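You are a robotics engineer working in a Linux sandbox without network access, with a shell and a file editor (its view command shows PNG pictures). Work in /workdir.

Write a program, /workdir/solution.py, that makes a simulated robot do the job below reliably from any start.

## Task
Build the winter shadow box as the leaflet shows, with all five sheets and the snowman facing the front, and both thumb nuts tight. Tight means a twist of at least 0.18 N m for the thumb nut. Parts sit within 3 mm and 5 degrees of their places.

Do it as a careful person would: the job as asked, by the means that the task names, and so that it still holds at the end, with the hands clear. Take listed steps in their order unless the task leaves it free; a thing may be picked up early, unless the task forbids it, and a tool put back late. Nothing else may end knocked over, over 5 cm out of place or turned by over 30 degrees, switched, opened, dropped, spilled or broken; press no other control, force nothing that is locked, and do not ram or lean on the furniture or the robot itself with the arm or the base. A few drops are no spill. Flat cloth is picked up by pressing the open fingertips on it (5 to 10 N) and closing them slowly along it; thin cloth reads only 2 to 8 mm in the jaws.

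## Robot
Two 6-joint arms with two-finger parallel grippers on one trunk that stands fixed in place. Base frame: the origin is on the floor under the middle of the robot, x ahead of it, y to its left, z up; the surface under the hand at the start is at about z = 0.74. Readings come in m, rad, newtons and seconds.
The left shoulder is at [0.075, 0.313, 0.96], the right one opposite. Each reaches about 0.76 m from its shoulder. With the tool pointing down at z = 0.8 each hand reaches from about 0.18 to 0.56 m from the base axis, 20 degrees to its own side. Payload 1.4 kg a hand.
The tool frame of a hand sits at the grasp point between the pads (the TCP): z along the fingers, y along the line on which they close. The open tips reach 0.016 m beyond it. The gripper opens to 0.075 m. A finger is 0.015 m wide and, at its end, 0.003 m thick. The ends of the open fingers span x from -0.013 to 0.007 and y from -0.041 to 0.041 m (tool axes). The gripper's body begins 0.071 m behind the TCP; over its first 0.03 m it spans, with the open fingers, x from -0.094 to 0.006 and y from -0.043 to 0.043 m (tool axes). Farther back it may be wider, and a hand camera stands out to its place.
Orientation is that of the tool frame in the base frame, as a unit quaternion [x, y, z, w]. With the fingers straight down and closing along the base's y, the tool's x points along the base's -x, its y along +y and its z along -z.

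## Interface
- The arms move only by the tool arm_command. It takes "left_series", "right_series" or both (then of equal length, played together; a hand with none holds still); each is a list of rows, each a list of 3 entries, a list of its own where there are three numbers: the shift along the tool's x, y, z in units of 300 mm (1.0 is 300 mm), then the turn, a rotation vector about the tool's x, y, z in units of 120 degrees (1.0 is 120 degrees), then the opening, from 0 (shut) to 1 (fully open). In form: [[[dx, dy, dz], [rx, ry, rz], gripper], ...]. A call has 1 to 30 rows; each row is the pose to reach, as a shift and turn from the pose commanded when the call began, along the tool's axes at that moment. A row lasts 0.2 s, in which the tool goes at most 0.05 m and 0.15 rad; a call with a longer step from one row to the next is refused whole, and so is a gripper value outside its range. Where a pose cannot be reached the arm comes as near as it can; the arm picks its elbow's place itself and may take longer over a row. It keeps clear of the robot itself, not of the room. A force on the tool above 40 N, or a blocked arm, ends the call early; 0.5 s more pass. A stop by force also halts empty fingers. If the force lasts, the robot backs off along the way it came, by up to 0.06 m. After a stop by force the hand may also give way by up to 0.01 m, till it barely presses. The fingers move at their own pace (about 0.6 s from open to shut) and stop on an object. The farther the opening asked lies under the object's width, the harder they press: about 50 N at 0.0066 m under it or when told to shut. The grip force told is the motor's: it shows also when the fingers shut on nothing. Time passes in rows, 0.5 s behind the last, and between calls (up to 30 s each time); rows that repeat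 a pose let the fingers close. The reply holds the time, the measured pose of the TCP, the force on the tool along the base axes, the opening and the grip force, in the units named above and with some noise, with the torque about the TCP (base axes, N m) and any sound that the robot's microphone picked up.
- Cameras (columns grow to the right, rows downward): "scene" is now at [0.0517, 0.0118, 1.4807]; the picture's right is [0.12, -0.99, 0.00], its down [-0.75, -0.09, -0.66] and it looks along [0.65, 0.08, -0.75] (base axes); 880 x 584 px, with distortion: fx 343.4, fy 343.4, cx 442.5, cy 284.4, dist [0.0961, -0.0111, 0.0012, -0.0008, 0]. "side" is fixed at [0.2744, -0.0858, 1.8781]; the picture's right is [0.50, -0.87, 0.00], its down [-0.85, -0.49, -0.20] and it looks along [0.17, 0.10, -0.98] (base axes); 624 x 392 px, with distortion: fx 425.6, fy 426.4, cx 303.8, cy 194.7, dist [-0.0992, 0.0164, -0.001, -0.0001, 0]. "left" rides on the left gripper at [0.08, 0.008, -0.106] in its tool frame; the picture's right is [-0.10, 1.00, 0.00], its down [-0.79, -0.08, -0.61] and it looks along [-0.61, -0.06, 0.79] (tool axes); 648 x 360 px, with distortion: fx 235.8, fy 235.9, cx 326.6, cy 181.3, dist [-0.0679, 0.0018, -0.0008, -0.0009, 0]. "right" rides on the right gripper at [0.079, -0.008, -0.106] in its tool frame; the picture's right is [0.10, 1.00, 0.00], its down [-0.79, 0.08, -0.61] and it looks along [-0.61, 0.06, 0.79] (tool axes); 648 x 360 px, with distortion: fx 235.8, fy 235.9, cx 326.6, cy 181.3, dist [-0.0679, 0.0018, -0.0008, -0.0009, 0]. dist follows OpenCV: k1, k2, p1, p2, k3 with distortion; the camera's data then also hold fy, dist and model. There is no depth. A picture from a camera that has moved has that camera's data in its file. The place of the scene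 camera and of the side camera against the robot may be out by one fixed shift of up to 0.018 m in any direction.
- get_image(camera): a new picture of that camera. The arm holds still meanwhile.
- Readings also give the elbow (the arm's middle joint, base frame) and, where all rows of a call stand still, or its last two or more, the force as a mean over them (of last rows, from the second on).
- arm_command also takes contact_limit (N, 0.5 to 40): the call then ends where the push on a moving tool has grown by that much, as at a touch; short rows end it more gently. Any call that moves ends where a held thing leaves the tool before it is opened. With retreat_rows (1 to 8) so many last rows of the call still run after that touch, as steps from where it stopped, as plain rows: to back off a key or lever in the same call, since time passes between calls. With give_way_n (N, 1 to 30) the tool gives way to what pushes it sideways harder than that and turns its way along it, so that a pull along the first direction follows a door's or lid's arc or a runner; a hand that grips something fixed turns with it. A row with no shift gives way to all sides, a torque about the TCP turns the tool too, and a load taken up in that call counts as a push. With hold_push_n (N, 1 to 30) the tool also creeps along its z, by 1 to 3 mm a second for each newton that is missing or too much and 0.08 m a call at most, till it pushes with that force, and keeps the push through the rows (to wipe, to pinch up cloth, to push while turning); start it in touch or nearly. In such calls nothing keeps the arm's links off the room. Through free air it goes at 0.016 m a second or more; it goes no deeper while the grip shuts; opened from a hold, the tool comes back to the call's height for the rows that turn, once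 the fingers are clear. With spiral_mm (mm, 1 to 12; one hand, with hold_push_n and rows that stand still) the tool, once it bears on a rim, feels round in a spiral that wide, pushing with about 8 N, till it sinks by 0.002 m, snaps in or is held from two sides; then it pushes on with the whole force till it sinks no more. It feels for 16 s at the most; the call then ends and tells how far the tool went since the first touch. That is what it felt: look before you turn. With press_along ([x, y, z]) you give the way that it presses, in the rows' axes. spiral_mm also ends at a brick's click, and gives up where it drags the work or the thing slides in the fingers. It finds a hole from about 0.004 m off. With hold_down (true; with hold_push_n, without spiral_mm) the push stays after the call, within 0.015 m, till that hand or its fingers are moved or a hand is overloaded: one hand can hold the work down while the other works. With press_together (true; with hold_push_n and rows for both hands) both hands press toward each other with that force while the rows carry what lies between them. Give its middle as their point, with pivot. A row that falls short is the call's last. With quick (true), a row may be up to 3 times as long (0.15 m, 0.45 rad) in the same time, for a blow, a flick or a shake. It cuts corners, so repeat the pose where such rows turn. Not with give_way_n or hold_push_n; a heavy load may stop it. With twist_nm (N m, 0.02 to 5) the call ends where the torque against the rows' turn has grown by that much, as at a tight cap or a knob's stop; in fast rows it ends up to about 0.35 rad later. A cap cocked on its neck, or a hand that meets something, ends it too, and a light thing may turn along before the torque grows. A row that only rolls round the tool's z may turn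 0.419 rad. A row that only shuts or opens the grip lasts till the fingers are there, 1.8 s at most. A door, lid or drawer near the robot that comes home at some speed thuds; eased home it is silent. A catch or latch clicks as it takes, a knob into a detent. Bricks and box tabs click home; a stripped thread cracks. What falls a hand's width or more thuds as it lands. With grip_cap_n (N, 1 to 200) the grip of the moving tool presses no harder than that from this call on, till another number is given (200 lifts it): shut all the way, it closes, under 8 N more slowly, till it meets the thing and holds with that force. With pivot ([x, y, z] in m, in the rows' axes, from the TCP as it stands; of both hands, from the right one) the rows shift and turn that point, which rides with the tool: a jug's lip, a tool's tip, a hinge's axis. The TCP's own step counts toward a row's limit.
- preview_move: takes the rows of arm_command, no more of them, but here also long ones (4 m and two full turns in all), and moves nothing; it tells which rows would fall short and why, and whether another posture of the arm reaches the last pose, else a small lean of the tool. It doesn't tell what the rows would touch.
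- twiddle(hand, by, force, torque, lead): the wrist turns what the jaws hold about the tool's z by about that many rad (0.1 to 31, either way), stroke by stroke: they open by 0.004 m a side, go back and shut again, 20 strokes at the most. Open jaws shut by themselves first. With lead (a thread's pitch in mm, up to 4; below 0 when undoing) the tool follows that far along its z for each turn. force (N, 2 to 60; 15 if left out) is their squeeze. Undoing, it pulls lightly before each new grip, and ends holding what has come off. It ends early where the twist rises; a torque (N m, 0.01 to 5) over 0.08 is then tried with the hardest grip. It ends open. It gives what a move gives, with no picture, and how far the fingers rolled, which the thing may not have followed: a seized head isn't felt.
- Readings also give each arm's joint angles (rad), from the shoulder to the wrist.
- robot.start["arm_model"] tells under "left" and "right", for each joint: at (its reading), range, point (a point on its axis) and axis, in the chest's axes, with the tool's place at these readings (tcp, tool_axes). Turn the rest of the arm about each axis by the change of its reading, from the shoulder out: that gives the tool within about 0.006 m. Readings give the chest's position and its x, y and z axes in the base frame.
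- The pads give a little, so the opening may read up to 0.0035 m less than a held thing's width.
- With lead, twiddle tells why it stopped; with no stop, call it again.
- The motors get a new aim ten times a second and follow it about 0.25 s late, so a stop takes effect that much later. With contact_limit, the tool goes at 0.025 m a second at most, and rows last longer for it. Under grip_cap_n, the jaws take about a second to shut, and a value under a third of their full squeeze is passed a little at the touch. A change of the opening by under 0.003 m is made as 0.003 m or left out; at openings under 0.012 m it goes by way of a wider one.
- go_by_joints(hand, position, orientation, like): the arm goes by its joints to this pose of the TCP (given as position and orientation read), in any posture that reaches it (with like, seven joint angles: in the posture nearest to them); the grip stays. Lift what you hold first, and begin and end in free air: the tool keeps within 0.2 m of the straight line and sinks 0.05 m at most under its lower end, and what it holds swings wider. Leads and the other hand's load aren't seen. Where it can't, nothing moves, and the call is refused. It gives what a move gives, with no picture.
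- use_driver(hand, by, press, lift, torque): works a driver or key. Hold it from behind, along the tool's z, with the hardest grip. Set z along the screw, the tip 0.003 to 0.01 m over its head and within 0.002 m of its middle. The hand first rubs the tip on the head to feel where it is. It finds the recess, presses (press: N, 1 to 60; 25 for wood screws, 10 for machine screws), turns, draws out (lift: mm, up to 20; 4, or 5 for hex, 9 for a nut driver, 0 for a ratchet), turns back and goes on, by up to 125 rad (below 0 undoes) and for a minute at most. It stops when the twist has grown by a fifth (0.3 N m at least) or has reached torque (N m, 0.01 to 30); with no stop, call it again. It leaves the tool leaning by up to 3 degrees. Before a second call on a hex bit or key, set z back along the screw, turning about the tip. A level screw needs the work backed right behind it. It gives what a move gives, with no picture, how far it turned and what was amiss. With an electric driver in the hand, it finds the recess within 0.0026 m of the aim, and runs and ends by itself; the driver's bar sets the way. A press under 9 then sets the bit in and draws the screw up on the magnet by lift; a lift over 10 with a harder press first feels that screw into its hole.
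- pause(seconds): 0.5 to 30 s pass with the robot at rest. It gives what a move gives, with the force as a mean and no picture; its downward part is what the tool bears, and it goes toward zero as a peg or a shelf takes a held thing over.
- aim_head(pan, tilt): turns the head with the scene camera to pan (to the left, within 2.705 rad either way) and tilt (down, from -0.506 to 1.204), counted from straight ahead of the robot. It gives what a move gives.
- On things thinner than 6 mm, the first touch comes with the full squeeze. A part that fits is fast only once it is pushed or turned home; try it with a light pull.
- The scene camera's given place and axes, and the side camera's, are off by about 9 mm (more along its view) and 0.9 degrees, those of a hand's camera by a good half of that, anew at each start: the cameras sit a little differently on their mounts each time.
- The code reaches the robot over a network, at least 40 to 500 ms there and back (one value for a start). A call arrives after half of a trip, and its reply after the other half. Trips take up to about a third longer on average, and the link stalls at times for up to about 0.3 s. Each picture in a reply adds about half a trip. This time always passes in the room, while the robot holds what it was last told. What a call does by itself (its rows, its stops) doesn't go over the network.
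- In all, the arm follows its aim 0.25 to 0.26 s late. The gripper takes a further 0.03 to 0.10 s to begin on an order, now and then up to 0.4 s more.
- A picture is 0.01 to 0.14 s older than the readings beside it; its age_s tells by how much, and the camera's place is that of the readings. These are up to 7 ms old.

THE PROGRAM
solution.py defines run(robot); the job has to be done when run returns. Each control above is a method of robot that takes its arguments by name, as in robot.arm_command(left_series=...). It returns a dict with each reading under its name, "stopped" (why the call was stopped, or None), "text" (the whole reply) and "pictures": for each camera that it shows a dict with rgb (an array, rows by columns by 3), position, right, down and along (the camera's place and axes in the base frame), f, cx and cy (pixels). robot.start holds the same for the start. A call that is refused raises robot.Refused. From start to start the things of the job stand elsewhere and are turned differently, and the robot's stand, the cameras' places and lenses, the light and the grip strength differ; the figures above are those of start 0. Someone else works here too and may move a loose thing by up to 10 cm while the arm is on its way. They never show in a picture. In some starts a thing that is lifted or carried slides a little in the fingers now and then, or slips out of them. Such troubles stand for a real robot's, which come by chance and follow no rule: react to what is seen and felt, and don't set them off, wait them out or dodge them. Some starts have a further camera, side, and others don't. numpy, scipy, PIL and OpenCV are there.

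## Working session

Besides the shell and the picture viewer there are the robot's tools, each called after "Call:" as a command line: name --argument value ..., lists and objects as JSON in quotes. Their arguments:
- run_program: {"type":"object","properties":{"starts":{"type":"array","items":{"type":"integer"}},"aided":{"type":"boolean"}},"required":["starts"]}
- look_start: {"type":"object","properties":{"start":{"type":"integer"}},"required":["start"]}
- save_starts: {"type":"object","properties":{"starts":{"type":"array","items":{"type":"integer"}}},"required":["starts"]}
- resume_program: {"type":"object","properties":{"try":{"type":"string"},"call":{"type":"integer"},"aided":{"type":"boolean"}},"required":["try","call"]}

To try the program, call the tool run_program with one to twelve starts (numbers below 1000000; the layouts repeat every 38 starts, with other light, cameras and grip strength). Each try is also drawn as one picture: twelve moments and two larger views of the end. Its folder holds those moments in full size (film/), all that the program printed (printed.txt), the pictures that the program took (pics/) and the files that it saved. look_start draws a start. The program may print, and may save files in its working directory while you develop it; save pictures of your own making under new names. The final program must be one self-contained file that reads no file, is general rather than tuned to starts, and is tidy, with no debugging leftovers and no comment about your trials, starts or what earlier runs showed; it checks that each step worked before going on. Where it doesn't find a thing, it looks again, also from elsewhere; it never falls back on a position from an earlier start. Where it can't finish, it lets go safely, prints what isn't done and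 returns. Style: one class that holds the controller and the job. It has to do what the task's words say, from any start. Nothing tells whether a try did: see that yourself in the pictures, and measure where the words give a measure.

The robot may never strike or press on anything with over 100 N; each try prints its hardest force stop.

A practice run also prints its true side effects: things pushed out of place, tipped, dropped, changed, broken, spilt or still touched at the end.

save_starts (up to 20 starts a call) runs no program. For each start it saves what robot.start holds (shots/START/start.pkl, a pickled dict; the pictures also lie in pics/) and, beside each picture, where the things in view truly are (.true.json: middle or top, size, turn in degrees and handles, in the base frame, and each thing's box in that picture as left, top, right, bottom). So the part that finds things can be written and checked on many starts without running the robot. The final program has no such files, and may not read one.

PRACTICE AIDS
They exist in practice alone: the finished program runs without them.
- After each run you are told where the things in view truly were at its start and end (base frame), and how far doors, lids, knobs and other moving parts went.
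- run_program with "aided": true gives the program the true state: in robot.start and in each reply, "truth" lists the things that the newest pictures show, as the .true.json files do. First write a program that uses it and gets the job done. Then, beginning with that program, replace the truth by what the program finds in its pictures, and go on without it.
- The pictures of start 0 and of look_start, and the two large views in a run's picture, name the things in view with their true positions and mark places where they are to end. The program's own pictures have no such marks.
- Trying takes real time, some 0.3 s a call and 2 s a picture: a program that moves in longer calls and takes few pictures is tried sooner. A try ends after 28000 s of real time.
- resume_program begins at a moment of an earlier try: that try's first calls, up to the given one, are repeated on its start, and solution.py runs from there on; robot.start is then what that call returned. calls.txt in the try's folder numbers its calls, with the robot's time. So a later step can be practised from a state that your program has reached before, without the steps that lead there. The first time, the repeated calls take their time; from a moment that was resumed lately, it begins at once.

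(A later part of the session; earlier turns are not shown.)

```bash
cd /workdir; cat runs/005_start0/printed.txt | cut -c1-200
```

```text
right t=2.9 to [ 0.5 -0.1  0.9] err [-9.3 -2.8 -0.6] [0.1 1.2 0.6] F [-4.0, -1.1, -1.0] op 0.075 None []
right 0 [ -2.  -19.8  27.    7.1  -7.3  -6.9] [ -2.  -19.8  27.    7.1  -7.3  -6.9] [-2.7, -1.8, -0.7] [0.01, 0.04, 0.03]
right 4 [ -2.  -19.8  27.    7.1  -7.3  -1.9] [ -6.  -15.8  23.    3.1  -3.3  -5.9] [-2.3, -1.9, -1.3] [0.0, 0.02, 0.04]
right 8 [  1.  -19.8  27.    8.1  -9.3   0.1] [ -7.  -11.8  19.    0.1  -1.3  -7.9] [-2.7, -2.2, -1.2] [0.02, -0.06, 0.04]
right 12 [  5.  -19.8  27.    8.1  -9.3   3.1] [-7.  -7.8 15.  -3.9  2.7 -8.9] [-3.3, -2.3, -0.1] [-0.03, -0.01, 0.05]
right 16 [  8.  -19.8  27.    8.1  -9.3   5.1] [ -8.   -3.8  11.   -7.9   6.7 -10.9] [-1.9, -2.5, -2.1] [-0.01, -0.04, 0.02]
right 20 [ 13.  -19.8  27.    8.1  -9.3  10.1] [ -7.    0.2   7.  -11.9  10.7  -9.9] [-1.3, -1.0, -0.5] [-0.02, -0.03, 0.02]
right 24 [ 13.  -19.8  27.   17.1 -17.3  12.1] [-11.    4.2   3.   -6.9   6.7 -11.9] [-0.5, -0.9, -0.7] [-0.01, -0.04, 0.02]
right 28 [ 22.  -21.8  27.   17.1 -17.3  17.1] [ -6.    6.2  -1.  -10.9  10.7 -10.9] [1.1, -0.2, -0.4] [-0.03, -0.03, 0.05]
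right 32 [ 24.  -21.8  27.   24.1 -26.3  19.1] [ -8.   10.2  -5.   -7.9   5.7 -12.9] [1.0, 0.2, 0.0] [-0.05, -0.08, 0.03]
right 36 [ 26.  -21.8  28.   26.1 -28.3  22.1] [-10.   14.2  -8.   -9.9   7.7 -13.9] [3.3, 0.6, -0.2] [-0.04, -0.04, 0.03]
right 40 [ 33.  -21.8  34.   26.1 -28.3  29.1] [ -7.   18.2  -6.  -13.9  11.7 -10.9] [3.5, 1.0, 0.1] [-0.01, -0.02, 0.01]
right 44 [ 34.  -23.8  37.   26.1 -35.3  33.1] [-10.   20.2  -7.  -17.9   8.7 -10.9] [3.7, 1.2, 0.6] [-0.02, -0.04, 0.03]
right 48 [ 40.  -23.8  37.   35.1 -40.3  38.1] [ -8.   24.2 -11.  -12.9   7.7  -9.9] [3.4, 0.5, 0.3] [-0.02, -0.08, 0.05]
right 48 [ 40.  -23.8  37.   35.1 -40.3  38.1] [ -8.   24.2 -11.  -12.9   7.7  -9.9] [3.3, 1.3, 0.8] [0.02, -0.03, 0.0]
right 44 [ 40.  -23.8  37.   35.1 -40.3  38.1] [-4.  20.2 -7.  -8.9  3.7 -5.9] [2.6, 2.1, -0.2] [-0.06, -0.09, -0.01]
right 40 [ 40.  -23.8  37.   35.1 -38.3  38.1] [ 0.  16.2 -3.  -4.9  1.7 -1.9] [4.0, 1.3, 0.0] [0.03, -0.04, 0.0]
right 36 [ 36.  -23.8  37.   35.1 -38.3  38.1] [ 0.  12.2  1.  -0.9 -2.3  2.1] [1.0, 0.5, 0.0] [0.04, 0.02, -0.02]
right 32 [ 34.  -23.8  37.   35.1 -38.3  38.1] [ 2.   8.2  5.   3.1 -6.3  6.1] [0.7, -0.3, 0.0] [0.01, 0.05, -0.01]
right 28 [ 34.  -21.8  35.   35.1 -36.3  36.1] [ 6.   6.2  7.   7.1 -8.3  8.1] [-2.5, 0.6, -2.0] [0.06, -0.03, 0.02]
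right 24 [ 31.  -21.8  35.   35.1 -36.3  33.1] [  7.    2.2  11.   11.1 -12.3   9.1] [-1.6, -0.7, -0.8] [0.03, 0.04, -0.04]
right 20 [ 22.  -21.8  32.   35.1 -36.3  27.1] [  2.   -1.8  12.   15.1 -16.3   7.1] [-3.4, -1.8, -1.1] [0.04, 0.06, -0.03]
right 16 [ 22.  -21.8  30.   29.1 -24.3  26.1] [ 6.  -5.8 14.  13.1 -8.3 10.1] [-3.5, -1.2, -1.2] [0.02, 0.04, -0.02]
right 12 [ 19.  -21.8  30.   26.1 -22.3  22.1] [  7.   -9.8  18.   14.1 -10.3  10.1] [-3.6, -0.7, -0.2] [0.01, 0.05, -0.04]
right 8 [ 13.  -19.8  25.   22.1 -22.3  17.1] [  5.  -11.8  17.   14.1 -14.3   9.1] [-3.5, -1.3, -1.2] [0.04, 0.03, -0.03]
right 4 [ 12.  -17.8  20.   15.1 -12.3  15.1] [  8.  -13.8  16.   11.1  -8.3  11.1] [-4.2, -0.6, -1.0] [0.03, 0.05, 0.0]
right 0 [  5.  -16.8  18.    8.1 -12.3   8.1] [  5.  -16.8  18.    8.1 -12.3   8.1] [-2.5, -0.5, -0.3] [0.01, 0.08, -0.07]
right -4 [  5.  -14.8  16.    5.1  -5.3   5.1] [  9.  -18.8  20.    9.1  -9.3   9.1] [-3.4, -0.7, -1.0] [0.05, 0.06, -0.04]
right -8 [-4.  -7.8 11.   3.1 -5.3  0.1] [  4.  -15.8  19.   11.1 -13.3   8.1] [-5.0, -1.8, -0.8] [0.07, 0.03, -0.06]
right -12 [-4.  -0.8  0.   3.1  3.7  0.1] [  8.  -12.8  12.   15.1  -8.3  12.1] [-5.1, -1.8, -0.6] [0.04, 0.04, -0.01]
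right -16 [-11.    3.2  -5.    3.1   6.7  -5.9] [  5.  -12.8  11.   19.1  -9.3  10.1] [-4.5, -0.9, -1.0] [0.06, 0.05, -0.03]
right -20 [-18.    3.2  -7.   -5.9   8.7 -13.9] [  2.  -16.8  13.   14.1 -11.3   6.1] [-3.8, -0.7, -0.2] [0.02, 0.09, -0.05]
right -24 [-18.    6.2  -7.  -11.9  13.7 -17.9] [  6.  -17.8  17.   12.1 -10.3   6.1] [-4.2, -0.7, -0.9] [0.03, 0.1, -0.01]
right -28 [-23.   13.2  -8.  -13.9  13.7 -20.9] [  5.  -14.8  20.   14.1 -14.3   7.1] [-4.8, -1.2, -0.9] [-0.02, 0.03, -0.02]
right -32 [-25.   18.2 -19.  -15.9  22.7 -20.9] [  7.  -13.8  13.   16.1  -9.3  11.1] [-5.5, -1.6, -1.0] [0.05, 0.03, -0.06]
right -36 [-28.   18.2 -19.  -22.9  25.7 -26.9] [  8.  -17.8  17.   13.1 -10.3   9.1] [-4.7, -1.0, -1.2] [0.04, 0.05, -0.03]
right -40 [-37.   24.2 -24.  -22.9  25.7 -33.9] [  3.  -15.8  16.   17.1 -14.3   6.1] [-3.7, -0.9, -1.4] [0.02, 0.05, -0.06]
right -44 [-39.   25.2 -28.  -31.9  31.7 -33.9] [  5.  -18.8  16.   12.1 -12.3  10.1] [-3.4, -0.5, -1.2] [0.03, 0.01, -0.02]
right -48 [-41.   27.2 -29.  -36.9  36.7 -38.9] [  7.  -20.8  19.   11.1 -11.3   9.1] [-3.1, -1.0, -0.1] [0.06, 0.05, -0.02]
right -48 [-41.   27.2 -29.  -39.9  36.7 -38.9] [  7.  -20.8  19.    8.1 -11.3   9.1] [-1.9, -0.7, -0.5] [0.01, 0.03, -0.05]
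right -36 [-37.   25.2 -28.  -39.9  34.7 -38.9] [ -1.  -10.8   8.   -3.9  -1.3  -2.9] [-1.0, -0.9, 0.0] [-0.02, -0.01, 0.01]
right -24 [-34.   25.2 -28.  -39.9  32.7 -33.9] [-10.    1.2  -4.  -15.9   8.7  -9.9] [2.0, -0.1, 0.5] [-0.04, -0.05, 0.03]
right -12 [-20.   24.2 -26.  -20.9  22.7 -24.9] [ -8.   12.2 -14.   -8.9  10.7 -12.9] [3.5, 0.0, 0.7] [-0.03, -0.06, 0.07]
right 0 [ -4.   24.2  -5.  -13.9  15.7  -8.9] [ -4.   24.2  -5.  -13.9  15.7  -8.9] [4.4, 1.3, 0.0] [0.0, -0.08, 0.04]
right 12 [ 5.  10.2  6.  -5.9 -0.3  5.1] [ -7.   22.2  -6.  -17.9  11.7  -6.9] [3.0, 0.4, 0.4] [-0.04, -0.04, 0.02]
right 24 [ 19.    4.2   9.   14.1 -12.3  10.1] [ -5.   28.2 -15.   -9.9  11.7 -13.9] [4.2, 1.6, 1.1] [-0.03, -0.06, 0.02]
right 25 [ 19.    1.2  13.   14.1 -14.3  14.1] [ -6.   26.2 -12.  -10.9  10.7 -10.9] [4.5, 1.7, 0.2] [0.01, -0.05, 0.03]
right 26 [ 20.   -0.8  16.   14.1 -14.3  17.1] [ -6.   25.2 -10.  -11.9  11.7  -8.9] [3.9, 2.2, -0.3] [-0.04, -0.02, 0.04]
right 27 [ 22.   -3.8  20.   14.1 -14.3  19.1] [ -5.   23.2  -7.  -12.9  12.7  -7.9] [4.3, 1.2, 0.3] [-0.04, -0.04, 0.04]
right 28 [ 22.   -9.8  25.   14.1 -17.3  20.1] [ -6.   18.2  -3.  -13.9  10.7  -7.9] [4.4, 0.7, 1.1] [-0.02, -0.04, 0.04]
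right 29 [ 22.   -9.8  25.   14.1 -17.3  20.1] [ -7.   19.2  -4.  -14.9  11.7  -8.9] [3.4, 1.6, 0.7] [-0.02, -0.03, 0.05]
right 30 [ 24.   -9.8  25.   21.1 -17.3  22.1] [-6.  20.2 -5.  -8.9 12.7 -7.9] [1.8, -0.3, -1.0] [-0.03, -0.04, 0.02]
right 30 [ 24.   -9.8  25.   28.1 -17.3  22.1] [-6.  20.2 -5.  -1.9 12.7 -7.9] [1.8, 0.2, -0.2] [0.03, -0.05, 0.03]
right 30 [ 26.   -9.8  25.   28.1 -17.3  22.1] [-4.  20.2 -5.  -1.9 12.7 -7.9] [2.2, 0.5, -0.4] [-0.02, -0.08, 0.02]
right [-34.6  -3.   20.9  13.7 -14.3 -38.3] [-32.   -7.8  23.   26.1 -17.3 -19.9] [ 2.6 -4.8  2.1 12.4 -3.  18.3]
right [ 36.4 -38.4  16.6   9.1  36.4   1.4] [ 31.  -10.8  25.   24.1  25.7 -10.9] [ -5.3  27.6   8.4  15.  -10.7 -12.4]
right [ 18.9 -33.9  14.1  24.4 -39.8 -22. ] [ 26.  -10.8  23.   24.1 -19.3 -10.9] [ 7.1 23.1  8.9 -0.3 20.5 11.1]
right [ -6.  -11.9  24.4  -0.1  14.  -34.2] [ -2.   -9.8  23.   14.1  -0.3 -24.9] [  4.    2.1  -1.4  14.2 -14.3   9.3]
right [-14.2  24.1  25.6 -25.5  36.3 -29.7] [ -7.    6.2  21.   -6.9  24.7 -24.9] [  7.3 -17.9  -4.6  18.6 -11.6   4.7]
right [-13.3  -0.8 -22.5  14.  -13.9  -7.9] [ -7.    6.2  -1.    3.1  -0.3 -19.9] [  6.4   7.   21.5 -10.9  13.6 -12.1]
right [-25.5 -23.4  27.7  21.9 -34.9 -35.1] [-13.    1.2  18.   14.1 -19.3 -20.9] [12.6 24.6 -9.7 -7.8 15.6 14.1]
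right [  0.9  33.6 -19.1 -36.4 -34.9  33.4] [ -4.   13.2  -1.  -27.9 -26.3  22.1] [ -4.9 -20.4  18.1   8.5   8.6 -11.3]
right [ -7.5 -37.2  32.7   2.7 -36.2   5.6] [ -6.  -12.8  21.  -10.9 -26.3  20.1] [  1.5  24.4 -11.7 -13.6   9.9  14.4]
right [  8.2   4.    9.9 -15.6 -24.1  29.6] [  1.  -16.8  20.   -8.9 -24.3  22.1] [ -7.1 -20.8  10.1   6.7  -0.2  -7.5]
right [-31.7  -6.6  33.9 -23.5 -27.5  -7.3] [-21.  -14.8  20.   -8.9 -22.3  12.1] [ 10.7  -8.2 -13.9  14.6   5.2  19.4]
right [  0.5  30.7  27.5  18.4  13.2 -29.8] [ -6.   15.2  20.    3.1  -0.3 -13.9] [ -6.5 -15.5  -7.4 -15.3 -13.5  15.9]
right [-33.8 -12.9  -8.2  -2.3  26.4 -24.1] [-27.   13.2  11.    5.1  11.7 -15.9] [  6.9  26.1  19.2   7.4 -14.7   8.1]
right [ 21.9   2.8 -27.3  24.6 -26.4 -37.9] [ 15.   13.2  -8.   12.1 -19.3 -22.9] [ -6.8  10.4  19.4 -12.5   7.2  15. ]
right [ -7.1 -26.8  28.1  -0.5 -27.5   4.9] [  1.    4.2   6.   12.1 -17.3  -6.9] [  8.1  31.  -22.1  12.6  10.2 -11.8]
right [ -2.1 -22.6  18.2  -2.2 -11.1  12.3] [  1.   -2.8  14.   12.1 -17.3  -3.9] [  3.1  19.8  -4.2  14.3  -6.2 -16.2]
right [ 15.9  10.5 -30.8 -26.  -22.9 -24.2] [  6.   -0.8 -22.   -5.9 -19.3 -10.9] [ -9.8 -11.3   8.8  20.1   3.6  13.3]
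right [ 15.8  -1.3  33.8  38.3  16.9 -24.6] [ 10.   -0.8  20.   33.1   6.7 -15.9] [ -5.8   0.5 -13.8  -5.2 -10.2   8.7]
right [-21.9   4.8  12.6  15.7  20.9  -4.2] [-11.   -0.8  18.   33.1  13.7 -12.9] [10.9 -5.6  5.4 17.4 -7.1 -8.7]
right [ 36.9   0.  -23.6  37.7 -29.4 -32.8] [ 29.   -0.8  -1.   31.1 -22.3 -17.9] [-7.9 -0.8 22.6 -6.6  7.1 14.9]
left t=82.6 to [0.6 0.2 0.9] err [-0.4 -2.   5.7] [-0.6 -0.7 -0.5] F [-6.5, 2.1, -2.3] op 0.075 None []
left 0 [  1.6 -16.3   9.1  -8.3  -8.   -0.3] [  1.6 -16.3   9.1  -8.3  -8.   -0.3] [-7.2, 1.3, -2.3] [-0.06, -0.02, -0.05]
left 4 [  1.6 -16.3   8.1  -6.3  -8.   -2.3] [ -2.4 -12.3   4.1 -10.3  -4.   -6.3] [-4.6, 0.8, -1.1] [-0.01, -0.05, -0.01]
left 8 [  4.6 -16.3   6.1  -6.3  -8.   -0.3] [ -3.4  -8.3  -1.9 -14.3  -0.   -8.3] [0.9, 0.5, 0.2] [-0.02, -0.01, -0.06]
left 12 [  4.6 -16.3   6.1  -3.3 -10.    4.7] [ -7.4  -4.3  -5.9 -15.3   2.   -7.3] [2.1, 0.2, 0.3] [0.01, -0.07, -0.01]
left 16 [  8.6 -14.3   6.1  -3.3 -10.    8.7] [ -7.4   1.7  -9.9 -19.3   6.   -7.3] [1.7, 0.5, 0.0] [0.01, -0.04, -0.04]
left 20 [ 11.6 -16.3   8.1   8.7 -12.    9.7] [ -8.4   3.7 -11.9 -11.3   8.  -10.3] [0.5, 0.2, 0.4] [-0.01, -0.05, -0.01]
left 24 [ 13.6 -14.3   8.1   8.7 -14.    9.7] [-10.4   9.7 -15.9 -15.3  10.  -14.3] [4.4, 0.5, 1.0] [0.04, -0.04, 0.01]
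left 28 [ 22.6 -16.3  15.1  21.7 -14.   21.7] [ -5.4  11.7 -12.9  -6.3  14.   -6.3] [-0.3, 1.1, -0.5] [0.02, -0.05, 0.0]
left 32 [ 23.6 -16.3  13.1  22.7 -22.   25.7] [ -8.4  15.7 -18.9  -9.3  10.   -6.3] [4.4, -0.7, 0.5] [0.05, -0.05, -0.03]
left 36 [ 29.6 -14.3  18.1  22.7 -22.   27.7] [ -6.4  21.7 -17.9 -13.3  14.   -8.3] [5.7, -1.2, 1.1] [0.05, -0.03, 0.03]
left 40 [ 30.6 -16.3  20.1  26.7 -31.   30.7] [ -9.4  23.7 -19.9 -13.3   9.   -9.3] [5.7, -0.1, 1.1] [0.02, -0.07, -0.01]
left 44 [ 36.6 -16.3  34.1  36.7 -31.   32.7] [ -7.4  27.7  -9.9  -7.3  13.  -11.3] [1.6, -0.5, -0.7] [0.0, -0.07, -0.01]
left 48 [ 43.6 -16.3  32.1  38.7 -33.   35.7] [ -4.4  31.7 -15.9  -9.3  15.  -12.3] [4.6, -0.7, 2.0] [0.01, -0.06, -0.04]
left 48 [ 43.6 -16.3  32.1  38.7 -33.   41.7] [ -4.4  31.7 -15.9  -9.3  15.   -6.3] [5.5, -0.7, 1.8] [0.06, -0.06, -0.02]
left 44 [ 41.6 -16.3  34.1  40.7 -36.   39.7] [-2.4 27.7 -9.9 -3.3  8.  -4.3] [0.4, 0.5, -0.5] [0.03, -0.05, 0.02]
left 40 [ 39.6 -16.3  32.1  40.7 -35.   39.7] [-0.4 23.7 -7.9  0.7  5.  -0.3] [5.6, -1.2, 1.8] [0.03, 0.03, 0.01]
left 36 [ 36.6 -16.3  34.1  40.7 -35.   39.7] [ 0.6 19.7 -1.9  4.7  1.   3.7] [1.6, -0.8, 0.1] [0.03, 0.01, 0.04]
left 32 [ 36.6 -16.3  34.1  40.7 -33.   39.7] [ 4.6 15.7  2.1  8.7 -1.   7.7] [1.9, -1.6, 0.5] [-0.01, 0.05, 0.03]
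left 28 [ 34.6 -18.3  32.1  38.7 -33.   34.7] [ 6.6  9.7  4.1 10.7 -5.   6.7] [-3.3, 0.8, -2.7] [-0.03, -0.03, 0.06]
left 24 [ 29.6 -16.3  30.1  31.7 -33.   30.7] [ 5.6  7.7  6.1  7.7 -9.   6.7] [3.5, -1.8, 1.0] [-0.04, 0.09, -0.01]
left 20 [ 27.6 -18.3  32.1  28.7 -29.   30.7] [ 7.6  1.7 12.1  8.7 -9.  10.7] [-3.4, 0.3, -1.5] [-0.06, 0.03, -0.01]
left 16 [ 22.6 -18.3  21.1  28.7 -31.   27.7] [  6.6  -2.3   5.1  12.7 -15.   11.7] [-5.5, 0.7, -2.2] [-0.06, 0.01, -0.01]
left 12 [ 22.6 -16.3  18.1  24.7 -21.   23.7] [10.6 -4.3  6.1 12.7 -9.  11.7] [0.0, 0.1, 0.5] [-0.05, 0.08, 0.05]
left 8 [ 13.6 -18.3  18.1  22.7 -21.   18.7] [  5.6 -10.3  10.1  14.7 -13.   10.7] [-6.1, 0.8, -1.4] [-0.06, 0.01, 0.08]
left 4 [ 13.6 -16.3  16.1  14.7 -12.   14.7] [  9.6 -12.3  12.1  10.7  -8.   10.7] [-2.0, -0.2, 0.0] [-0.02, 0.05, 0.03]
left 0 [  6.6 -18.3  18.1  14.7 -12.    9.7] [  6.6 -18.3  18.1  14.7 -12.    9.7] [-6.3, 2.4, -1.0] [-0.04, 0.02, 0.02]
left -4 [  4.6 -14.3   4.1  12.7  -5.    6.7] [  8.6 -18.3   8.1  16.7  -9.   10.7] [-7.4, 1.8, -1.2] [-0.03, 0.03, 0.04]
left -8 [ 1.6 -9.3 -2.9  7.7 -0.   2.7] [  9.6 -17.3   5.1  15.7  -8.   10.7] [-3.4, -0.3, -0.2] [-0.02, 0.04, 0.0]
left -12 [-5.4 -9.3 -0.9  5.7 -0.  -2.3] [  6.6 -21.3  11.1  17.7 -12.    9.7] [-6.1, 0.7, -0.6] [-0.04, 0.07, -0.02]
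left -16 [-7.4 -7.3 -2.9 -6.3  6.  -5.3] [  8.6 -23.3  13.1   9.7 -10.   10.7] [-1.0, 0.4, 1.5] [-0.05, 0.09, -0.03]
left -20 [-12.4  -6.3  -0.9  -8.3   6.  -11.3] [  7.6 -26.3  19.1  11.7 -14.    8.7] [-6.8, 1.0, -0.6] [-0.04, 0.04, 0.0]
left -24 [-17.4   2.7  -5.9 -10.3   7.  -14.3] [  6.6 -21.3  18.1  13.7 -17.    9.7] [-7.3, 1.0, -0.5] [-0.05, 0.03, 0.0]
left -28 [-19.4   4.7  -5.9 -10.3  12.  -19.3] [  8.6 -23.3  22.1  17.7 -16.    8.7] [-6.8, 0.5, -1.6] [-0.03, 0.08, 0.0]
left -32 [-24.4   9.7 -14.9 -19.3  19.  -26.3] [  7.6 -22.3  17.1  12.7 -13.    5.7] [-3.8, 0.4, -0.4] [-0.01, 0.05, -0.03]
left -36 [-28.4  12.7 -18.9 -24.3  23.  -30.3] [  7.6 -23.3  17.1  11.7 -13.    5.7] [-5.2, 0.5, -0.6] [-0.03, 0.07, 0.03]
left -40 [-33.4  18.7 -28.9 -27.3  25.  -33.3] [  6.6 -21.3  11.1  12.7 -15.    6.7] [-8.2, 1.9, -2.1] [-0.03, 0.01, -0.03]
left -44 [-37.4  21.7 -32.9 -27.3  30.  -37.3] [  6.6 -22.3  11.1  16.7 -14.    6.7] [-6.4, 0.5, -1.5] [-0.02, 0.04, 0.0]
left -48 [-38.4  35.7 -49.9 -29.3  33.  -39.3] [  9.6 -12.3  -1.9  18.7 -15.    8.7] [-5.1, 0.0, -1.9] [-0.03, 0.02, -0.01]
left -48 [-40.4  35.7 -49.9 -31.3  35.  -40.3] [  7.6 -12.3  -1.9  16.7 -13.    7.7] [-2.4, -0.9, 0.3] [-0.03, 0.03, 0.01]
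left -36 [-35.4  35.7 -53.9 -29.3  33.  -39.3] [  0.6  -0.3 -17.9   6.7  -3.   -3.3] [2.3, 0.1, 1.1] [0.0, 0.03, 0.0]
left -24 [-30.4  35.7 -33.9 -26.3  33.  -30.3] [-6.4 11.7 -9.9 -2.3  9.  -6.3] [5.6, -0.4, 1.9] [0.04, 0.03, 0.0]
left -12 [-14.4  35.7 -32.9 -17.3  28.  -18.3] [ -2.4  23.7 -20.9  -5.3  16.   -6.3] [2.3, 0.2, -0.6] [0.05, -0.07, -0.01]
left 0 [ -5.4  35.7 -18.9 -10.3  16.   -4.3] [ -5.4  35.7 -18.9 -10.3  16.   -4.3] [6.5, -0.7, 0.6] [0.07, -0.07, -0.02]
left 12 [ 8.6 14.7 -0.9 -1.3  4.   8.7] [ -3.4  26.7 -12.9 -13.3  16.   -3.3] [8.2, -0.6, 1.1] [0.0, -0.03, -0.01]
left 24 [ 18.6   4.7  13.1   7.7 -12.   13.7] [ -5.4  28.7 -10.9 -16.3  12.  -10.3] [6.8, -1.1, 1.0] [0.04, -0.08, 0.04]
left 25 [ 18.6   2.7  15.1   7.7 -12.   13.7] [ -6.4  27.7  -9.9 -17.3  13.  -11.3] [6.2, -1.3, 0.8] [0.05, -0.03, -0.05]
left 26 [ 18.6   2.7  15.1   7.7 -12.   14.7] [ -7.4  28.7 -10.9 -18.3  14.  -11.3] [6.7, -1.4, 0.5] [0.04, -0.07, -0.02]
left 27 [ 20.6   2.7  18.1   7.7 -12.   16.7] [ -6.4  29.7  -8.9 -19.3  15.  -10.3] [7.1, -1.2, 1.0] [0.03, -0.05, 0.01]
left 28 [ 20.6   0.7  23.1  22.7 -19.   16.7] [ -7.4  28.7  -4.9  -5.3   9.  -11.3] [-1.3, 0.8, -1.1] [0.0, -0.06, 0.03]
left 29 [ 22.6   0.7  23.1  26.7 -19.   18.7] [ -6.4  29.7  -5.9  -2.3  10.  -10.3] [0.0, 1.0, -1.0] [0.04, -0.06, -0.03]
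left 30 [ 22.6   0.7  21.1  26.7 -19.   18.7] [ -7.4  30.7  -8.9  -3.3  11.  -11.3] [3.9, -0.3, 1.0] [0.05, -0.04, -0.01]
left 30 [ 22.6   0.7  21.1  26.7 -19.   18.7] [ -7.4  30.7  -8.9  -3.3  11.  -11.3] [3.8, 0.7, -0.2] [0.06, -0.03, -0.01]
left 30 [ 22.6  -0.3  21.1  26.7 -19.   18.7] [ -7.4  29.7  -8.9  -3.3  11.  -11.3] [3.6, -0.1, 0.9] [0.03, -0.03, -0.02]
left [ 32.1  33.9  -2.7   5.6 -18.2  18.8] [ 23.6  11.7   9.1  19.7 -17.   18.7] [ -8.5 -22.2  11.8  14.1   1.2  -0.1]
left [-31.5  17.9 -34.1  26.2  28.8  -0.6] [-24.4  14.7 -30.9  19.7  19.    9.7] [ 7.1 -3.2  3.1 -6.5 -9.8 10.3]
left [-15.   -7.2 -16.1  -8.1 -11.2   3.8] [-19.4  16.7 -37.9  19.7  11.    9.7] [ -4.4  23.9 -21.8  27.8  22.2   6. ]
left [-13.1 -12.6 -23.6 -16.7  34.7  38.2] [-17.4  14.7 -28.9  -5.3  21.   32.7] [ -4.3  27.3  -5.3  11.4 -13.7  -5.4]
left [-20.7  36.6 -34.5  23.4   7.7  33.3] [-19.4  16.7 -26.9   1.7  19.   32.7] [  1.3 -19.9   7.6 -21.7  11.3  -0.5]
left [-32.1  35.4  30.9  36.  -29.9 -20. ] [-24.4  19.7  16.1  21.7 -15.  -11.3] [  7.7 -15.7 -14.8 -14.3  14.9   8.7]
left [-12.   12.8  39.9 -16.9 -32.8   6.5] [-17.4  19.7  18.1   8.7 -22.   -4.3] [ -5.4   6.9 -21.8  25.6  10.8 -10.7]
left [ 32.2 -30.3  16.7 -35.1  -1.5  -5.4] [ 29.6  12.7   4.1  -3.3 -10.    1.7] [ -2.6  42.9 -12.6  31.8  -8.6   7.1]
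left [ 29.  -27.2 -37.5  25.   14.8  -0.7] [ 29.6   2.7 -23.9   3.7  -0.   -0.3] [  0.6  29.9  13.5 -21.3 -14.8   0.4]
left [ 33.5 -24.3  22.9 -20.9  20.7 -22.7] [ 30.6   5.7  -0.9   0.7  11.  -16.3] [ -2.9  30.  -23.9  21.6  -9.7   6.4]
left [ 25.9  23.6   8.2  25.1  10.  -11.6] [ 25.6   7.7   8.1   5.7   9.  -16.3] [ -0.3 -15.9  -0.1 -19.4  -1.   -4.7]
left [  2.3 -35.9  -6.5  17.3 -30.3  33.8] [  8.6  -4.3   1.1  10.7 -15.   23.7] [  6.3  31.6   7.5  -6.6  15.3 -10.1]
left [-38.5 -10.5   4.3  31.6  37.1 -39.6] [-33.4  -4.3   4.1  19.7  25.  -23.3] [  5.1   6.2  -0.3 -11.9 -12.1  16.4]
left [ 23.9  -0.2 -18.5 -16.5  13.    1.7] [ 20.6  -6.3 -23.9   7.7  19.   -5.3] [-3.3 -6.1 -5.5 24.2  6.  -7. ]
left [ -4.2  10.8  38.2   8.1 -24.7  -0.5] [ 4.6 -0.3 -2.9  8.7 -8.  -7.3] [  8.8 -11.1 -41.1   0.6  16.7  -6.8]
left [ 18.5 -12.9  31.4 -31.9 -21.4  31.3] [  9.6  -2.3  20.1 -12.3 -15.   20.7] [ -8.9  10.6 -11.3  19.6   6.4 -10.6]
left [ 35.9  34.   32.3  22.2 -10.2  -0.3] [ 29.6  12.7  21.1   0.7 -14.   11.7] [ -6.3 -21.3 -11.2 -21.5  -3.8  12. ]
left [-25.7 -38.4 -28.6   9.4  10.5 -38.2] [-23.4 -14.3  -5.9   5.7   2.  -30.3] [ 2.3 24.1 22.7 -3.7 -8.5  8. ]
left [14.9 13.  24.8 19.1 22.9 21.1] [ 8.6 -9.3 -4.9 12.7 11.   2.7] [ -6.3 -22.3 -29.7  -6.4 -11.9 -18.4]
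left [ 28.4 -14.9 -16.9  -3.7   5.9  23.4] [ 18.6 -11.3  -9.9  10.7   9.   14.7] [-9.7  3.6  6.9 14.3  3.1 -8.6]
right t=159.9 to [ 0.4 -0.1  0.8] err [-0.5 -1.7  4.9] [0.3 0.5 0.9] F [0.0, -0.4, 0.9] op 0.0 None []
right t=161.2 to [ 0.4 -0.1  0.8] err [-8.3 -0.4  3.5] [-0.4  0.7 -0.6] F [-3.4, -1.1, 0.8] op 0.0 None []
    {'name': 'shadow box frame', 'centre': [0.563, 0.038, 0.815], 'size': [0.18, 0.148, 0.132], 'yaw': -90.0, 'tilt': 0, 'foot_top_z': [0.749, 0.88]}
    {'name': 'shadow box board', 'centre': [0.577, 0.038, 0.751], 'size': [0.72, 0.26, 0.023], 'yaw': -90.0, 'tilt': 0, 'foot_top_z': [0.74, 0.763]}
right t=164.1 to [ 0.4 -0.1  0.7] err [1.9 5.2 9.9] [ 0.4 -0.7 -0.4] F [-1.4, 0.9, 4.3] op 0.0 None []
right t=168.1 to [ 0.5 -0.1  0.7] err [-60.7   4.9  12.7] [-0.5 12.   1.3] F [-14.0, -1.4, 9.0] op 0.0 None []
clock: 168.1
left_position: [0.5986, 0.1891, 0.9292]
left_orientation: [0.001, 0.964, -0.002, 0.266]
left_ft_force: [-2.9, 0.5, -1.5]
left_ft_torque: [0.04, 0.0, -0.06]
left_opening: 0.075
left_grippe
    {'name': 'shadow box frame', 'centre': [0.563, 0.038, 0.815], 'size': [0.18, 0.148, 0.132], 'yaw': -90.0, 'tilt': 0, 'foot_top_z': [0.749, 0.88]}
    {'name': 'shadow box board', 'centre': [0.577, 0.038, 0.751], 'size': [0.72, 0.26, 0.023], 'yaw': -90.0, 'tilt': 0, 'foot_top_z': [0.74, 0.763]}
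right t=169.2 to [ 0.4 -0.1  0.8] err [ 28.1  -0.3 -10.8] [1.3 8.2 1.7] F [-1.7, 3.0, 5.7] op 0.0 None []
    {'name': 'shadow box frame', 'centre': [0.563, 0.038, 0.815], 'size': [0.18, 0.148, 0.132], 'yaw': -90.0, 'tilt': 0, 'foot_top_z': [0.749, 0.88]}
    {'name': 'shadow box board', 'centre': [0.577, 0.038, 0.751], 'size': [0.72, 0.26, 0.023], 'yaw': -90.0, 'tilt': 0, 'foot_top_z': [0.74, 0.763]}
right t=171.1 to [ 0.4 -0.1  0.9] err [ 59.4  -4.  -25.7] [ 0.4  1.4 -0.4] F [0.2, -0.5, -2.4] op 0.0594 None []
```

```bash
cd /workdir; cat > k2.py <<'E'
import math
import numpy as np
from scipy.spatial.transform import Rotation as Rot

SIDE = {"left": 1.0, "right": -1.0}
UPPER, FORE, ELBOW_SET, LINK, HAND, CRANK = 0.264, 0.2523, 0.2402, 0.0739, 0.1663, 0.0445
Q_LOW = np.array([-2.58, -1.53, 0.30, -1.535, 0.04, -2.059])
Q_HIGH = np.array([3.0, 2.059, 3.05, 1.535, 3.10, 2.059])

def rotv(v): return Rot.from_rotvec(v).as_matrix()
def logm(R): return Rot.from_matrix(R).as_rotvec()
def rx(a):
    c, s = math.cos(a), math.sin(a); return np.array([[1, 0, 0], [0, c, -s], [0, s, c]])
def ry(a):
    c, s = math.cos(a), math.sin(a); return np.array([[c, 0, s], [0, 1, 0], [-s, 0, c]])
def rz(a):
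    c, s = math.cos(a), math.sin(a); return np.array([[c, -s, 0], [s, c, 0], [0, 0, 1]])
def pose(p=(0, 0, 0), R=None):
    T = np.eye(4); T[:3, 3] = p
    if R is not None: T[:3, :3] = R
    return T
def inv(T): return pose(-T[:3, :3].T @ T[:3, 3], T[:3, :3].T)
def aim(yaw=0.0, pitch=0.0, roll=0.0):
    return rz(math.radians(yaw)) @ ry(math.pi - math.radians(pitch)) @ rx(math.radians(roll))

def forward(hand, q):
    s = SIDE[hand]
    A = rz(-s * q[0]); a1, a2, a3 = q[1], q[1] + q[2] - ELBOW_SET, q[1] + q[2] + q[3]
    r = 0.02 + UPPER * math.sin(a1) + FORE * math.sin(a2) + LINK * math.sin(a3)
    z = UPPER * math.cos(a1) + FORE * math.cos(a2) + LINK * math.cos(a3)
    R = A @ ry(a3) @ rx(-s * (q[4] - math.pi / 2)) @ rz(-s * q[5])
    return pose(np.array([0.06, 0.3 * s, 0.96]) + A @ [r, 0, z] + R @ [CRANK, 0, HAND], R)

def inverse(hand, T):
    s = SIDE[hand]; R = T[:3, :3]
    w = T[:3, 3] - R @ [CRANK, 0, HAND] - [0.06, 0.3 * s, 0.96]
    phi = math.atan2(w[1], w[0]); M = rz(-phi) @ R
    a3 = math.atan2(-M[0, 2], -M[2, 2]) + math.pi
    r = math.hypot(w[0], w[1]) - 0.02 - LINK * math.sin(a3); z = w[2] - LINK * math.cos(a3)
    c = (r * r + z * z - UPPER ** 2 - FORE ** 2) / (2 * UPPER * FORE)
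    e = math.acos(max(-1.0, min(1.0, c)))
    q1 = math.atan2(r, z) - math.atan2(FORE * math.sin(e), UPPER + FORE * math.cos(e))
    q2 = e + ELBOW_SET - max(0.0, c - 1.0)
    return np.array([-s * phi, q1, q2, a3 - q1 - q2, math.pi / 2 + s * math.asin(max(-1.0, min(1.0, M[1, 2]))), -s * math.atan2(M[1, 0], M[1, 1])])

def slack(q): return float(min((q - Q_LOW).min(), (Q_HIGH - q).min()))
E
python3 - <<'E'
from common import *; from k2 import *
np.set_printoptions(precision=1,suppress=True,linewidth=200)
d=pickle.load(open('runs/005_start0/data.pkl','rb'))
E={'left':[],'right':[]}
for h,q,qm,r in d:
    T=forward(h,qm); Tm=pose(r[h+'_position'],Rot.from_quat(r[h+'_orientation']).as_matrix())
    E[h].append(np.r_[T[:3,3]-Tm[:3,3],logm(T[:3,:3]@Tm[:3,:3].T),inverse(h,Tm)-qm,inverse(h,T)-qm]*1000)
for i in range(38):
  r=start(i)
  for h in E:
    qm=np.array(r[h+'_joint angles'])[[0,1,3,4,5,6]]
    T=forward(h,qm); Tm=pose(r[h+'_position'],Rot.from_quat(r[h+'_orientation']).as_matrix())
    E.setdefault(h,[]).append(np.r_[T[:3,3]-Tm[:3,3],logm(T[:3,:3]@Tm[:3,:3].T),inverse(h,Tm)-qm,inverse(h,T)-qm]*1000)
for h in E:
    for sl in(slice(0,-38),slice(-38,None)): print(h,np.mean(E[h][sl],0),np.std(E[h][sl],0))
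E
```

```text
left [-0.5 -0.  -0.2 -0.1  0.1 -0.1 -0.2  2.6 -5.4  2.7  0.1 -0.1  0.  -0.   0.  -0.   0.   0. ] [0.2 0.3 0.4 1.1 1.1 1.1 0.6 1.3 2.4 2.  1.1 1.1 0.  0.  0.  0.  0.  0. ]
left [-0.4 -0.   0.   0.  -0.1  0.2  0.7  1.4 -1.3  0.1  0.1  0.4  0.  -0.   0.  -0.   0.   0. ] [0.2 0.2 0.2 1.1 0.8 1.2 0.7 0.9 1.2 1.  0.9 1.2 0.  0.  0.  0.  0.  0. ]
right [-0.5 -0.  -0.1  0.1 -0.   0.1 -0.4  1.8 -2.8  1.  -0.  -0.3  0.  -0.   0.   0.   0.  -0. ] [0.2 0.2 0.3 1.  1.2 1.1 0.7 1.  1.4 1.2 1.2 1.  0.  0.  0.  0.  0.  0. ]
right [-0.6 -0.   0.1 -0.  -0.  -0.5  0.8  1.9 -1.8 -0.1 -0.1  0.3 -0.  -0.   0.  -0.   0.   0. ] [0.3 0.2 0.2 1.  1.2 1.3 1.2 1.  1.2 1.1 1.  1.2 0.  0.  0.  0.  0.  0. ]
```

```bash
cd /workdir; sed -i 's/r = 0.02 + UPPER/r = 0.0204 + UPPER/; s/ - 0.02 - LINK/ - 0.0204 - LINK/' k2.py; cat > c2.py <<'E'
import pickle
JOINTS=[0,1,3,4,5,6]
UP=np.array([7,18,12,13,11,10])*1e-3; DN=np.array([7,25,15,13,11,10])*1e-3
class C:
    def __init__(s,robot):
        s.robot=robot; s.read=robot.start; s.rec=[]; s.log=[]
        s.sent={h:s.tcp(h) for h in SIDE}; s.goal=dict(s.sent); s.jaw={h:s.read[h+'_opening'] for h in SIDE}
    def tcp(s,h): return pose(s.read[h+'_position'],Rot.from_quat(s.read[h+'_orientation']).as_matrix())
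    def q(s,h): return np.array(s.read[h+'_joint angles'])[JOINTS]
    def send(s,plans,**kw):
        args={}
        for h,Ts in plans.items():
            B=inv(s.sent[h]); rows=[]
            for T in Ts:
                D=B@T; rows.append([(D[:3,3]/0.3).tolist(),(logm(D[:3,:3])/math.radians(120)).tolist(),min(1.,s.jaw[h]/0.075)])
            args[h+'_series']=rows
        s.read=s.robot.arm_command(**args,**kw)
        if s.read['stopped'] or 'short' in s.read['text']: print('!!',s.read['text'].split('head pan')[1])
        for h,Ts in plans.items(): s.sent[h]=Ts[-1]
    def line(s,h,T,step=0.03,turn=0.1,n=None):
        A=s.goal[h]; d=T[:3,3]-A[:3,3]; w=logm(A[:3,:3].T@T[:3,:3])
        n=n or int(max(1,np.ceil(np.linalg.norm(d)/step),np.ceil(np.linalg.norm(w)/turn)))
        return [pose(A[:3,3]+d*k/n,A[:3,:3]@rotv(w*k/n)) for k in range(1,n+1)]
    def comp(s,h,Ts):
        q=s.q(h); out=[]; off=inverse(h,s.sent[h])-q
        for T in Ts:
            qn=inverse(h,T)
            if slack(qn)<0: print('unreachable',h,T[:3,3],qn*1000)
            d=qn-q; w=np.clip(np.abs(d)/0.002,0,1); off=off*(1-w)+w*np.where(d>0,UP,-DN); q=qn
            out.append(forward(h,np.clip(qn+off,Q_LOW,Q_HIGH)))
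        return out
    def move(s,h,T,step=0.03,turn=0.1,hold=0,**kw):
        Ts=s.comp(h,s.line(h,T,step,turn)); Ts+=Ts[-1:]*hold; s.goal[h]=T
        for k in range(0,len(Ts),30): s.send({h:Ts[k:k+30]},**kw)
    def move2(s,TL,TR,n,**kw):
        s.send({h:s.comp(h,s.line(h,T,n=n)) for h,T in(('left',TL),('right',TR))},**kw); s.goal={'left':TL,'right':TR}
    def err(s,h):
        T=s.tcp(h);G=s.goal[h]; return np.r_[(T[:3,3]-G[:3,3])*1000,np.degrees(logm(T[:3,:3]@G[:3,:3].T))]
    def grip(s,h,w,**kw):
        s.jaw[h]=w; s.send({h:[s.sent[h]]*2},**kw)
    def pic(s,c,tag=''):
        r=s.robot.get_image(camera=c); s.rec.append((tag,c,r,s.read)); return r
    def truth(s,c,*names):
        for t in s.pic(c)['truth']:
            if any(n in t['name'] for n in names): print('    ',t['name'],t['centre'],t['yaw'],t['tilt'])
    def dump(s): pickle.dump((s.robot.start,s.rec,s.log),open('rec.pkl','wb'))
E
cat > e4.py <<'E'
def run(robot):
    c=C(robot); np.set_printoptions(precision=1,suppress=True,linewidth=200); rng=np.random.default_rng(0)
    for h,p,R in (('left',[0.44,0.05,0.97],rx(-0.4)@aim(-90)),('right',[0.42,-0.1,0.92],aim(0,0))):
      for mode in ('A','B','C'):
        out=[]
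        for k in range(8):
            T=pose(np.array(p)+rng.uniform(-.015,.015,3),R); c.move(h,T); e=[c.err(h)]
            qt=inverse(h,T)
            if mode=='A':
                for it in range(4):
                    d=qt-c.q(h); off=np.where(np.abs(d)>0.0015,np.where(d>0,UP,-DN),(UP-DN)/2)
                    c.send({h:[forward(h,qt+off)]}); e.append(c.err(h))
            else:
                bias=(UP-DN)/2; band=(UP+DN)/2
                for it in range(3):
                    amp=np.linspace(1.7,0.5,8) if mode=='B' else np.linspace(2.2,0.6,14)
                    c.send({h:[forward(h,qt+bias+band*a*(-1)**i) for i,a in enumerate(amp)]+[forward(h,qt+bias)]}); e.append(c.err(h))
                    bias=bias+(qt-c.q(h))*0.8
            print(h,mode,' '.join(str(x[:3]) for x in e),e[-1][3:],(c.q(h)-qt)*1000)
      c.move(h,pose([0.3,0.3*SIDE[h],0.98],aim(0,0)))
    fx,fy=0.563,0.038
    P=lambda h,dx,dz: pose([fx-0.018+dx,fy+0.078*SIDE[h],0.787+dz],aim(-SIDE[h]*0,45))
    for h in SIDE: c.jaw[h]=0.05
    c.move2(P('left',-0.07,0.07),P('right',-0.07,0.07),20); c.pic('left'); c.pic('right')
    c.move2(P('left',-0.03,0.02),P('right',-0.03,0.02),6); c.pic('left'); c.pic('right')
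    c.move2(P('left',0,0),P('right',0,0),6); c.pic('left'); c.truth('right','frame','board'); print(c.err('left'),c.err('right'))
    for h in SIDE: c.grip(h,0)
    print(c.read['left_opening'],c.read['right_opening'])
    for k in range(1,8):
        c.move2(P('left',-0.025*k,-0.003),P('right',-0.025*k,-0.003),8); print(c.err('left'),c.err('right'),c.read['left_ft_force'],c.read['right_ft_force']); c.truth('right','frame','board')
    c.pic('scene')
    c.move2(c.tcp('left'),c.tcp('right'),5); print(c.err('left'),c.err('right'),c.read['left_ft_force'],c.read['right_ft_force']); c.truth('right','frame','board')
    for h in SIDE: c.grip(h,0.05)
    c.move2(P('left',-0.23,0.07),P('right',-0.23,0.07),8); c.pic('scene')
    c.dump()
E
cat k2.py c2.py e4.py > solution.py
```

```text
(no output)
```

Call:
run_program --starts '[0]' --aided true

```text
start 0: the program crashed; ended at 36 s after 42 calls; force stops 0; side effects: none; picture: runs/006_start0/film.png
truly, at the start (base frame, m): night sky sheet middle [0.532, 0.273, 0.799], turned -90.0 degrees; village sheet middle [0.667, 0.273, 0.799], turned -90.0 degrees; fir wood sheet middle [0.487, 0.273, 0.799], turned -90.0 degrees; snowdrift sheet middle [0.622, 0.273, 0.799], turned -90.0 degrees; front arch sheet middle [0.577, 0.273, 0.799], turned -90.0 degrees; shadow box roof middle [0.635, -0.19, 0.764], turned -90.0 degrees; wooden snowman figure middle [0.534, -0.317, 0.778], turned -35.0 degrees; wooden fir figure middle [0.481, -0.225, 0.779], turned 16.0 degrees; thumb nut middle [0.517, -0.089, 0.755], turned -142.0 degrees; thumb nut middle [0.473, -0.147, 0.755], turned -92.0 degrees
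truly, at the end (base frame, m): night sky sheet middle [0.532, 0.273, 0.799], turned -90.0 degrees; village sheet middle [0.667, 0.273, 0.799], turned -90.0 degrees; fir wood sheet middle [0.487, 0.273, 0.799], turned -90.0 degrees; snowdrift sheet middle [0.622, 0.273, 0.799], turned -90.0 degrees; front arch sheet middle [0.577, 0.273, 0.799], turned -90.0 degrees; shadow box roof middle [0.635, -0.19, 0.764], turned -90.0 degrees; wooden snowman figure middle [0.534, -0.317, 0.778], turned -35.0 degrees; wooden fir figure middle [0.481, -0.225, 0.779], turned 16.0 degrees; thumb nut middle [0.517, -0.089, 0.755], turned -142.0 degrees; thumb nut middle [0.473, -0.147, 0.755], turned -92.0 degrees; shadow box frame middle [0.563, 0.038, 0.815], turned -90.0 degrees; shadow box board middle [0.577, 0.038, 0.751], turned -90.0 degrees
left A [ 1.   0.6 -0.9] [-0.7  2.1 -0.4] [-0.   1.2 -0.1] [-0.4  1.5 -0. ] [-0.3 -0.2  0.4] [0.1 0.  0.1] [ 0.5  1.  -4.8  3.1  2.6  2.1]
left A [ 2.6 -1.3  3.6] [0.2 0.1 1.5] [-0.1 -0.4 -0.8] [-0.8 -0.6 -1.2] [ 0.  -0.1 -0.3] [-0.   0.1  0.1] [ 0.6  2.6 -2.9  2.2  0.7  1.6]
left A [-0.4 -1.8  1.4] [ 0.3 -0.2 -3.3] [ 0.2 -0.8  1.6] [-0.1  0.1 -0.9] [ 0.  -0.3 -1.3] [ 0.2  0.1 -0. ] [ 0.1  4.3 -2.   1.1  3.   0.8]
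left A [-0.5  0.3 -2. ] [-1.  -0.7 -1.4] [-0.6  0.3 -1.8] [-0.8  0.1 -2. ] [-0.8  0.1 -1.9] [0.2 0.1 0.1] [ 0.   0.5  4.7 -2.4  2.2  1.3]
left A [ 2.4 -3.1 -0.1] [0.1 1.2 0.1] [-0.8 -1.1  1.5] [-0.1  1.4 -2.2] [ 0.2 -1.7  0.7] [-0.2 -0.3 -0.2] [ 1.8 -0.6  0.3 -5.4 -0.7 -0.8]
left A [-1.9  2.   0.9] [-0.3 -1.9 -0.9] [ 0.8  0.  -1.7] [-1.3 -1.1 -1.5] [-0.2  0.8 -1.1] [0.2 0.2 0.1] [-1.7  2.9 -1.2  1.1  2.5  0.6]
left A [-3.1  3.  -0.1] [-1.9 -0.9 -3.6] [ 0.8  0.2 -2.6] [-0.7 -1.8 -1.5] [ 0.5  0.2 -1.8] [-0.   0.1 -0. ] [-2.5  5.8 -0.7 -0.7 -0.1 -1. ]
left A [ 1.1 -3.2 -3.3] [-0.3 -1.   1. ] [-0.1 -0.8  0.3] [-1.2 -1.2 -0.5] [-0.7 -0.1 -0.4] [0.1 0.  0.1] [ 0.8  0.6  2.4 -1.4  1.7  0.7]
Traceback (most recent call last):
  File "solution.py", line 109, in run
    c.send({h:[forward(h,qt+bias+band*a*(-1)**i) for i,a in enumerate(amp)]+[forward(h,qt+bias)]}); e.append(c.err(h))
    ~~~~~~^^^^^^^^^^^^^^^^^^^^^^^^^^^^^^^^^^^^^^^^^^^^^^^^^^^^^^^^^^^^^^^^^^^^^^^^^^^^^^^^^^^^^^^^
  File "solution.py", line 63, in send
    s.read=s.robot.arm_command(**args,**kw)
           ~~~~~~~~~~~~~~~~~~~^^^^^^^^^^^^^
Refused: row 2 steps farther than a row can; nothing moved
```

```bash
cd /workdir; cat runs/006_start0/printed.txt | cut -c1-200
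```

```text
left A [ 1.   0.6 -0.9] [-0.7  2.1 -0.4] [-0.   1.2 -0.1] [-0.4  1.5 -0. ] [-0.3 -0.2  0.4] [0.1 0.  0.1] [ 0.5  1.  -4.8  3.1  2.6  2.1]
left A [ 2.6 -1.3  3.6] [0.2 0.1 1.5] [-0.1 -0.4 -0.8] [-0.8 -0.6 -1.2] [ 0.  -0.1 -0.3] [-0.   0.1  0.1] [ 0.6  2.6 -2.9  2.2  0.7  1.6]
left A [-0.4 -1.8  1.4] [ 0.3 -0.2 -3.3] [ 0.2 -0.8  1.6] [-0.1  0.1 -0.9] [ 0.  -0.3 -1.3] [ 0.2  0.1 -0. ] [ 0.1  4.3 -2.   1.1  3.   0.8]
left A [-0.5  0.3 -2. ] [-1.  -0.7 -1.4] [-0.6  0.3 -1.8] [-0.8  0.1 -2. ] [-0.8  0.1 -1.9] [0.2 0.1 0.1] [ 0.   0.5  4.7 -2.4  2.2  1.3]
left A [ 2.4 -3.1 -0.1] [0.1 1.2 0.1] [-0.8 -1.1  1.5] [-0.1  1.4 -2.2] [ 0.2 -1.7  0.7] [-0.2 -0.3 -0.2] [ 1.8 -0.6  0.3 -5.4 -0.7 -0.8]
left A [-1.9  2.   0.9] [-0.3 -1.9 -0.9] [ 0.8  0.  -1.7] [-1.3 -1.1 -1.5] [-0.2  0.8 -1.1] [0.2 0.2 0.1] [-1.7  2.9 -1.2  1.1  2.5  0.6]
left A [-3.1  3.  -0.1] [-1.9 -0.9 -3.6] [ 0.8  0.2 -2.6] [-0.7 -1.8 -1.5] [ 0.5  0.2 -1.8] [-0.   0.1 -0. ] [-2.5  5.8 -0.7 -0.7 -0.1 -1. ]
left A [ 1.1 -3.2 -3.3] [-0.3 -1.   1. ] [-0.1 -0.8  0.3] [-1.2 -1.2 -0.5] [-0.7 -0.1 -0.4] [0.1 0.  0.1] [ 0.8  0.6  2.4 -1.4  1.7  0.7]
Traceback (most recent call last):
  File "solution.py", line 109, in run
    c.send({h:[forward(h,qt+bias+band*a*(-1)**i) for i,a in enumerate(amp)]+[forward(h,qt+bias)]}); e.append(c.err(h))
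    ~~~~~~^^^^^^^^^^^^^^^^^^^^^^^^^^^^^^^^^^^^^^^^^^^^^^^^^^^^^^^^^^^^^^^^^^^^^^^^^^^^^^^^^^^^^^^^
  File "solution.py", line 63, in send
    s.read=s.robot.arm_command(**args,**kw)
           ~~~~~~~~~~~~~~~~~~~^^^^^^^^^^^^^
Refused: row 2 steps farther than a row can; nothing moved
```

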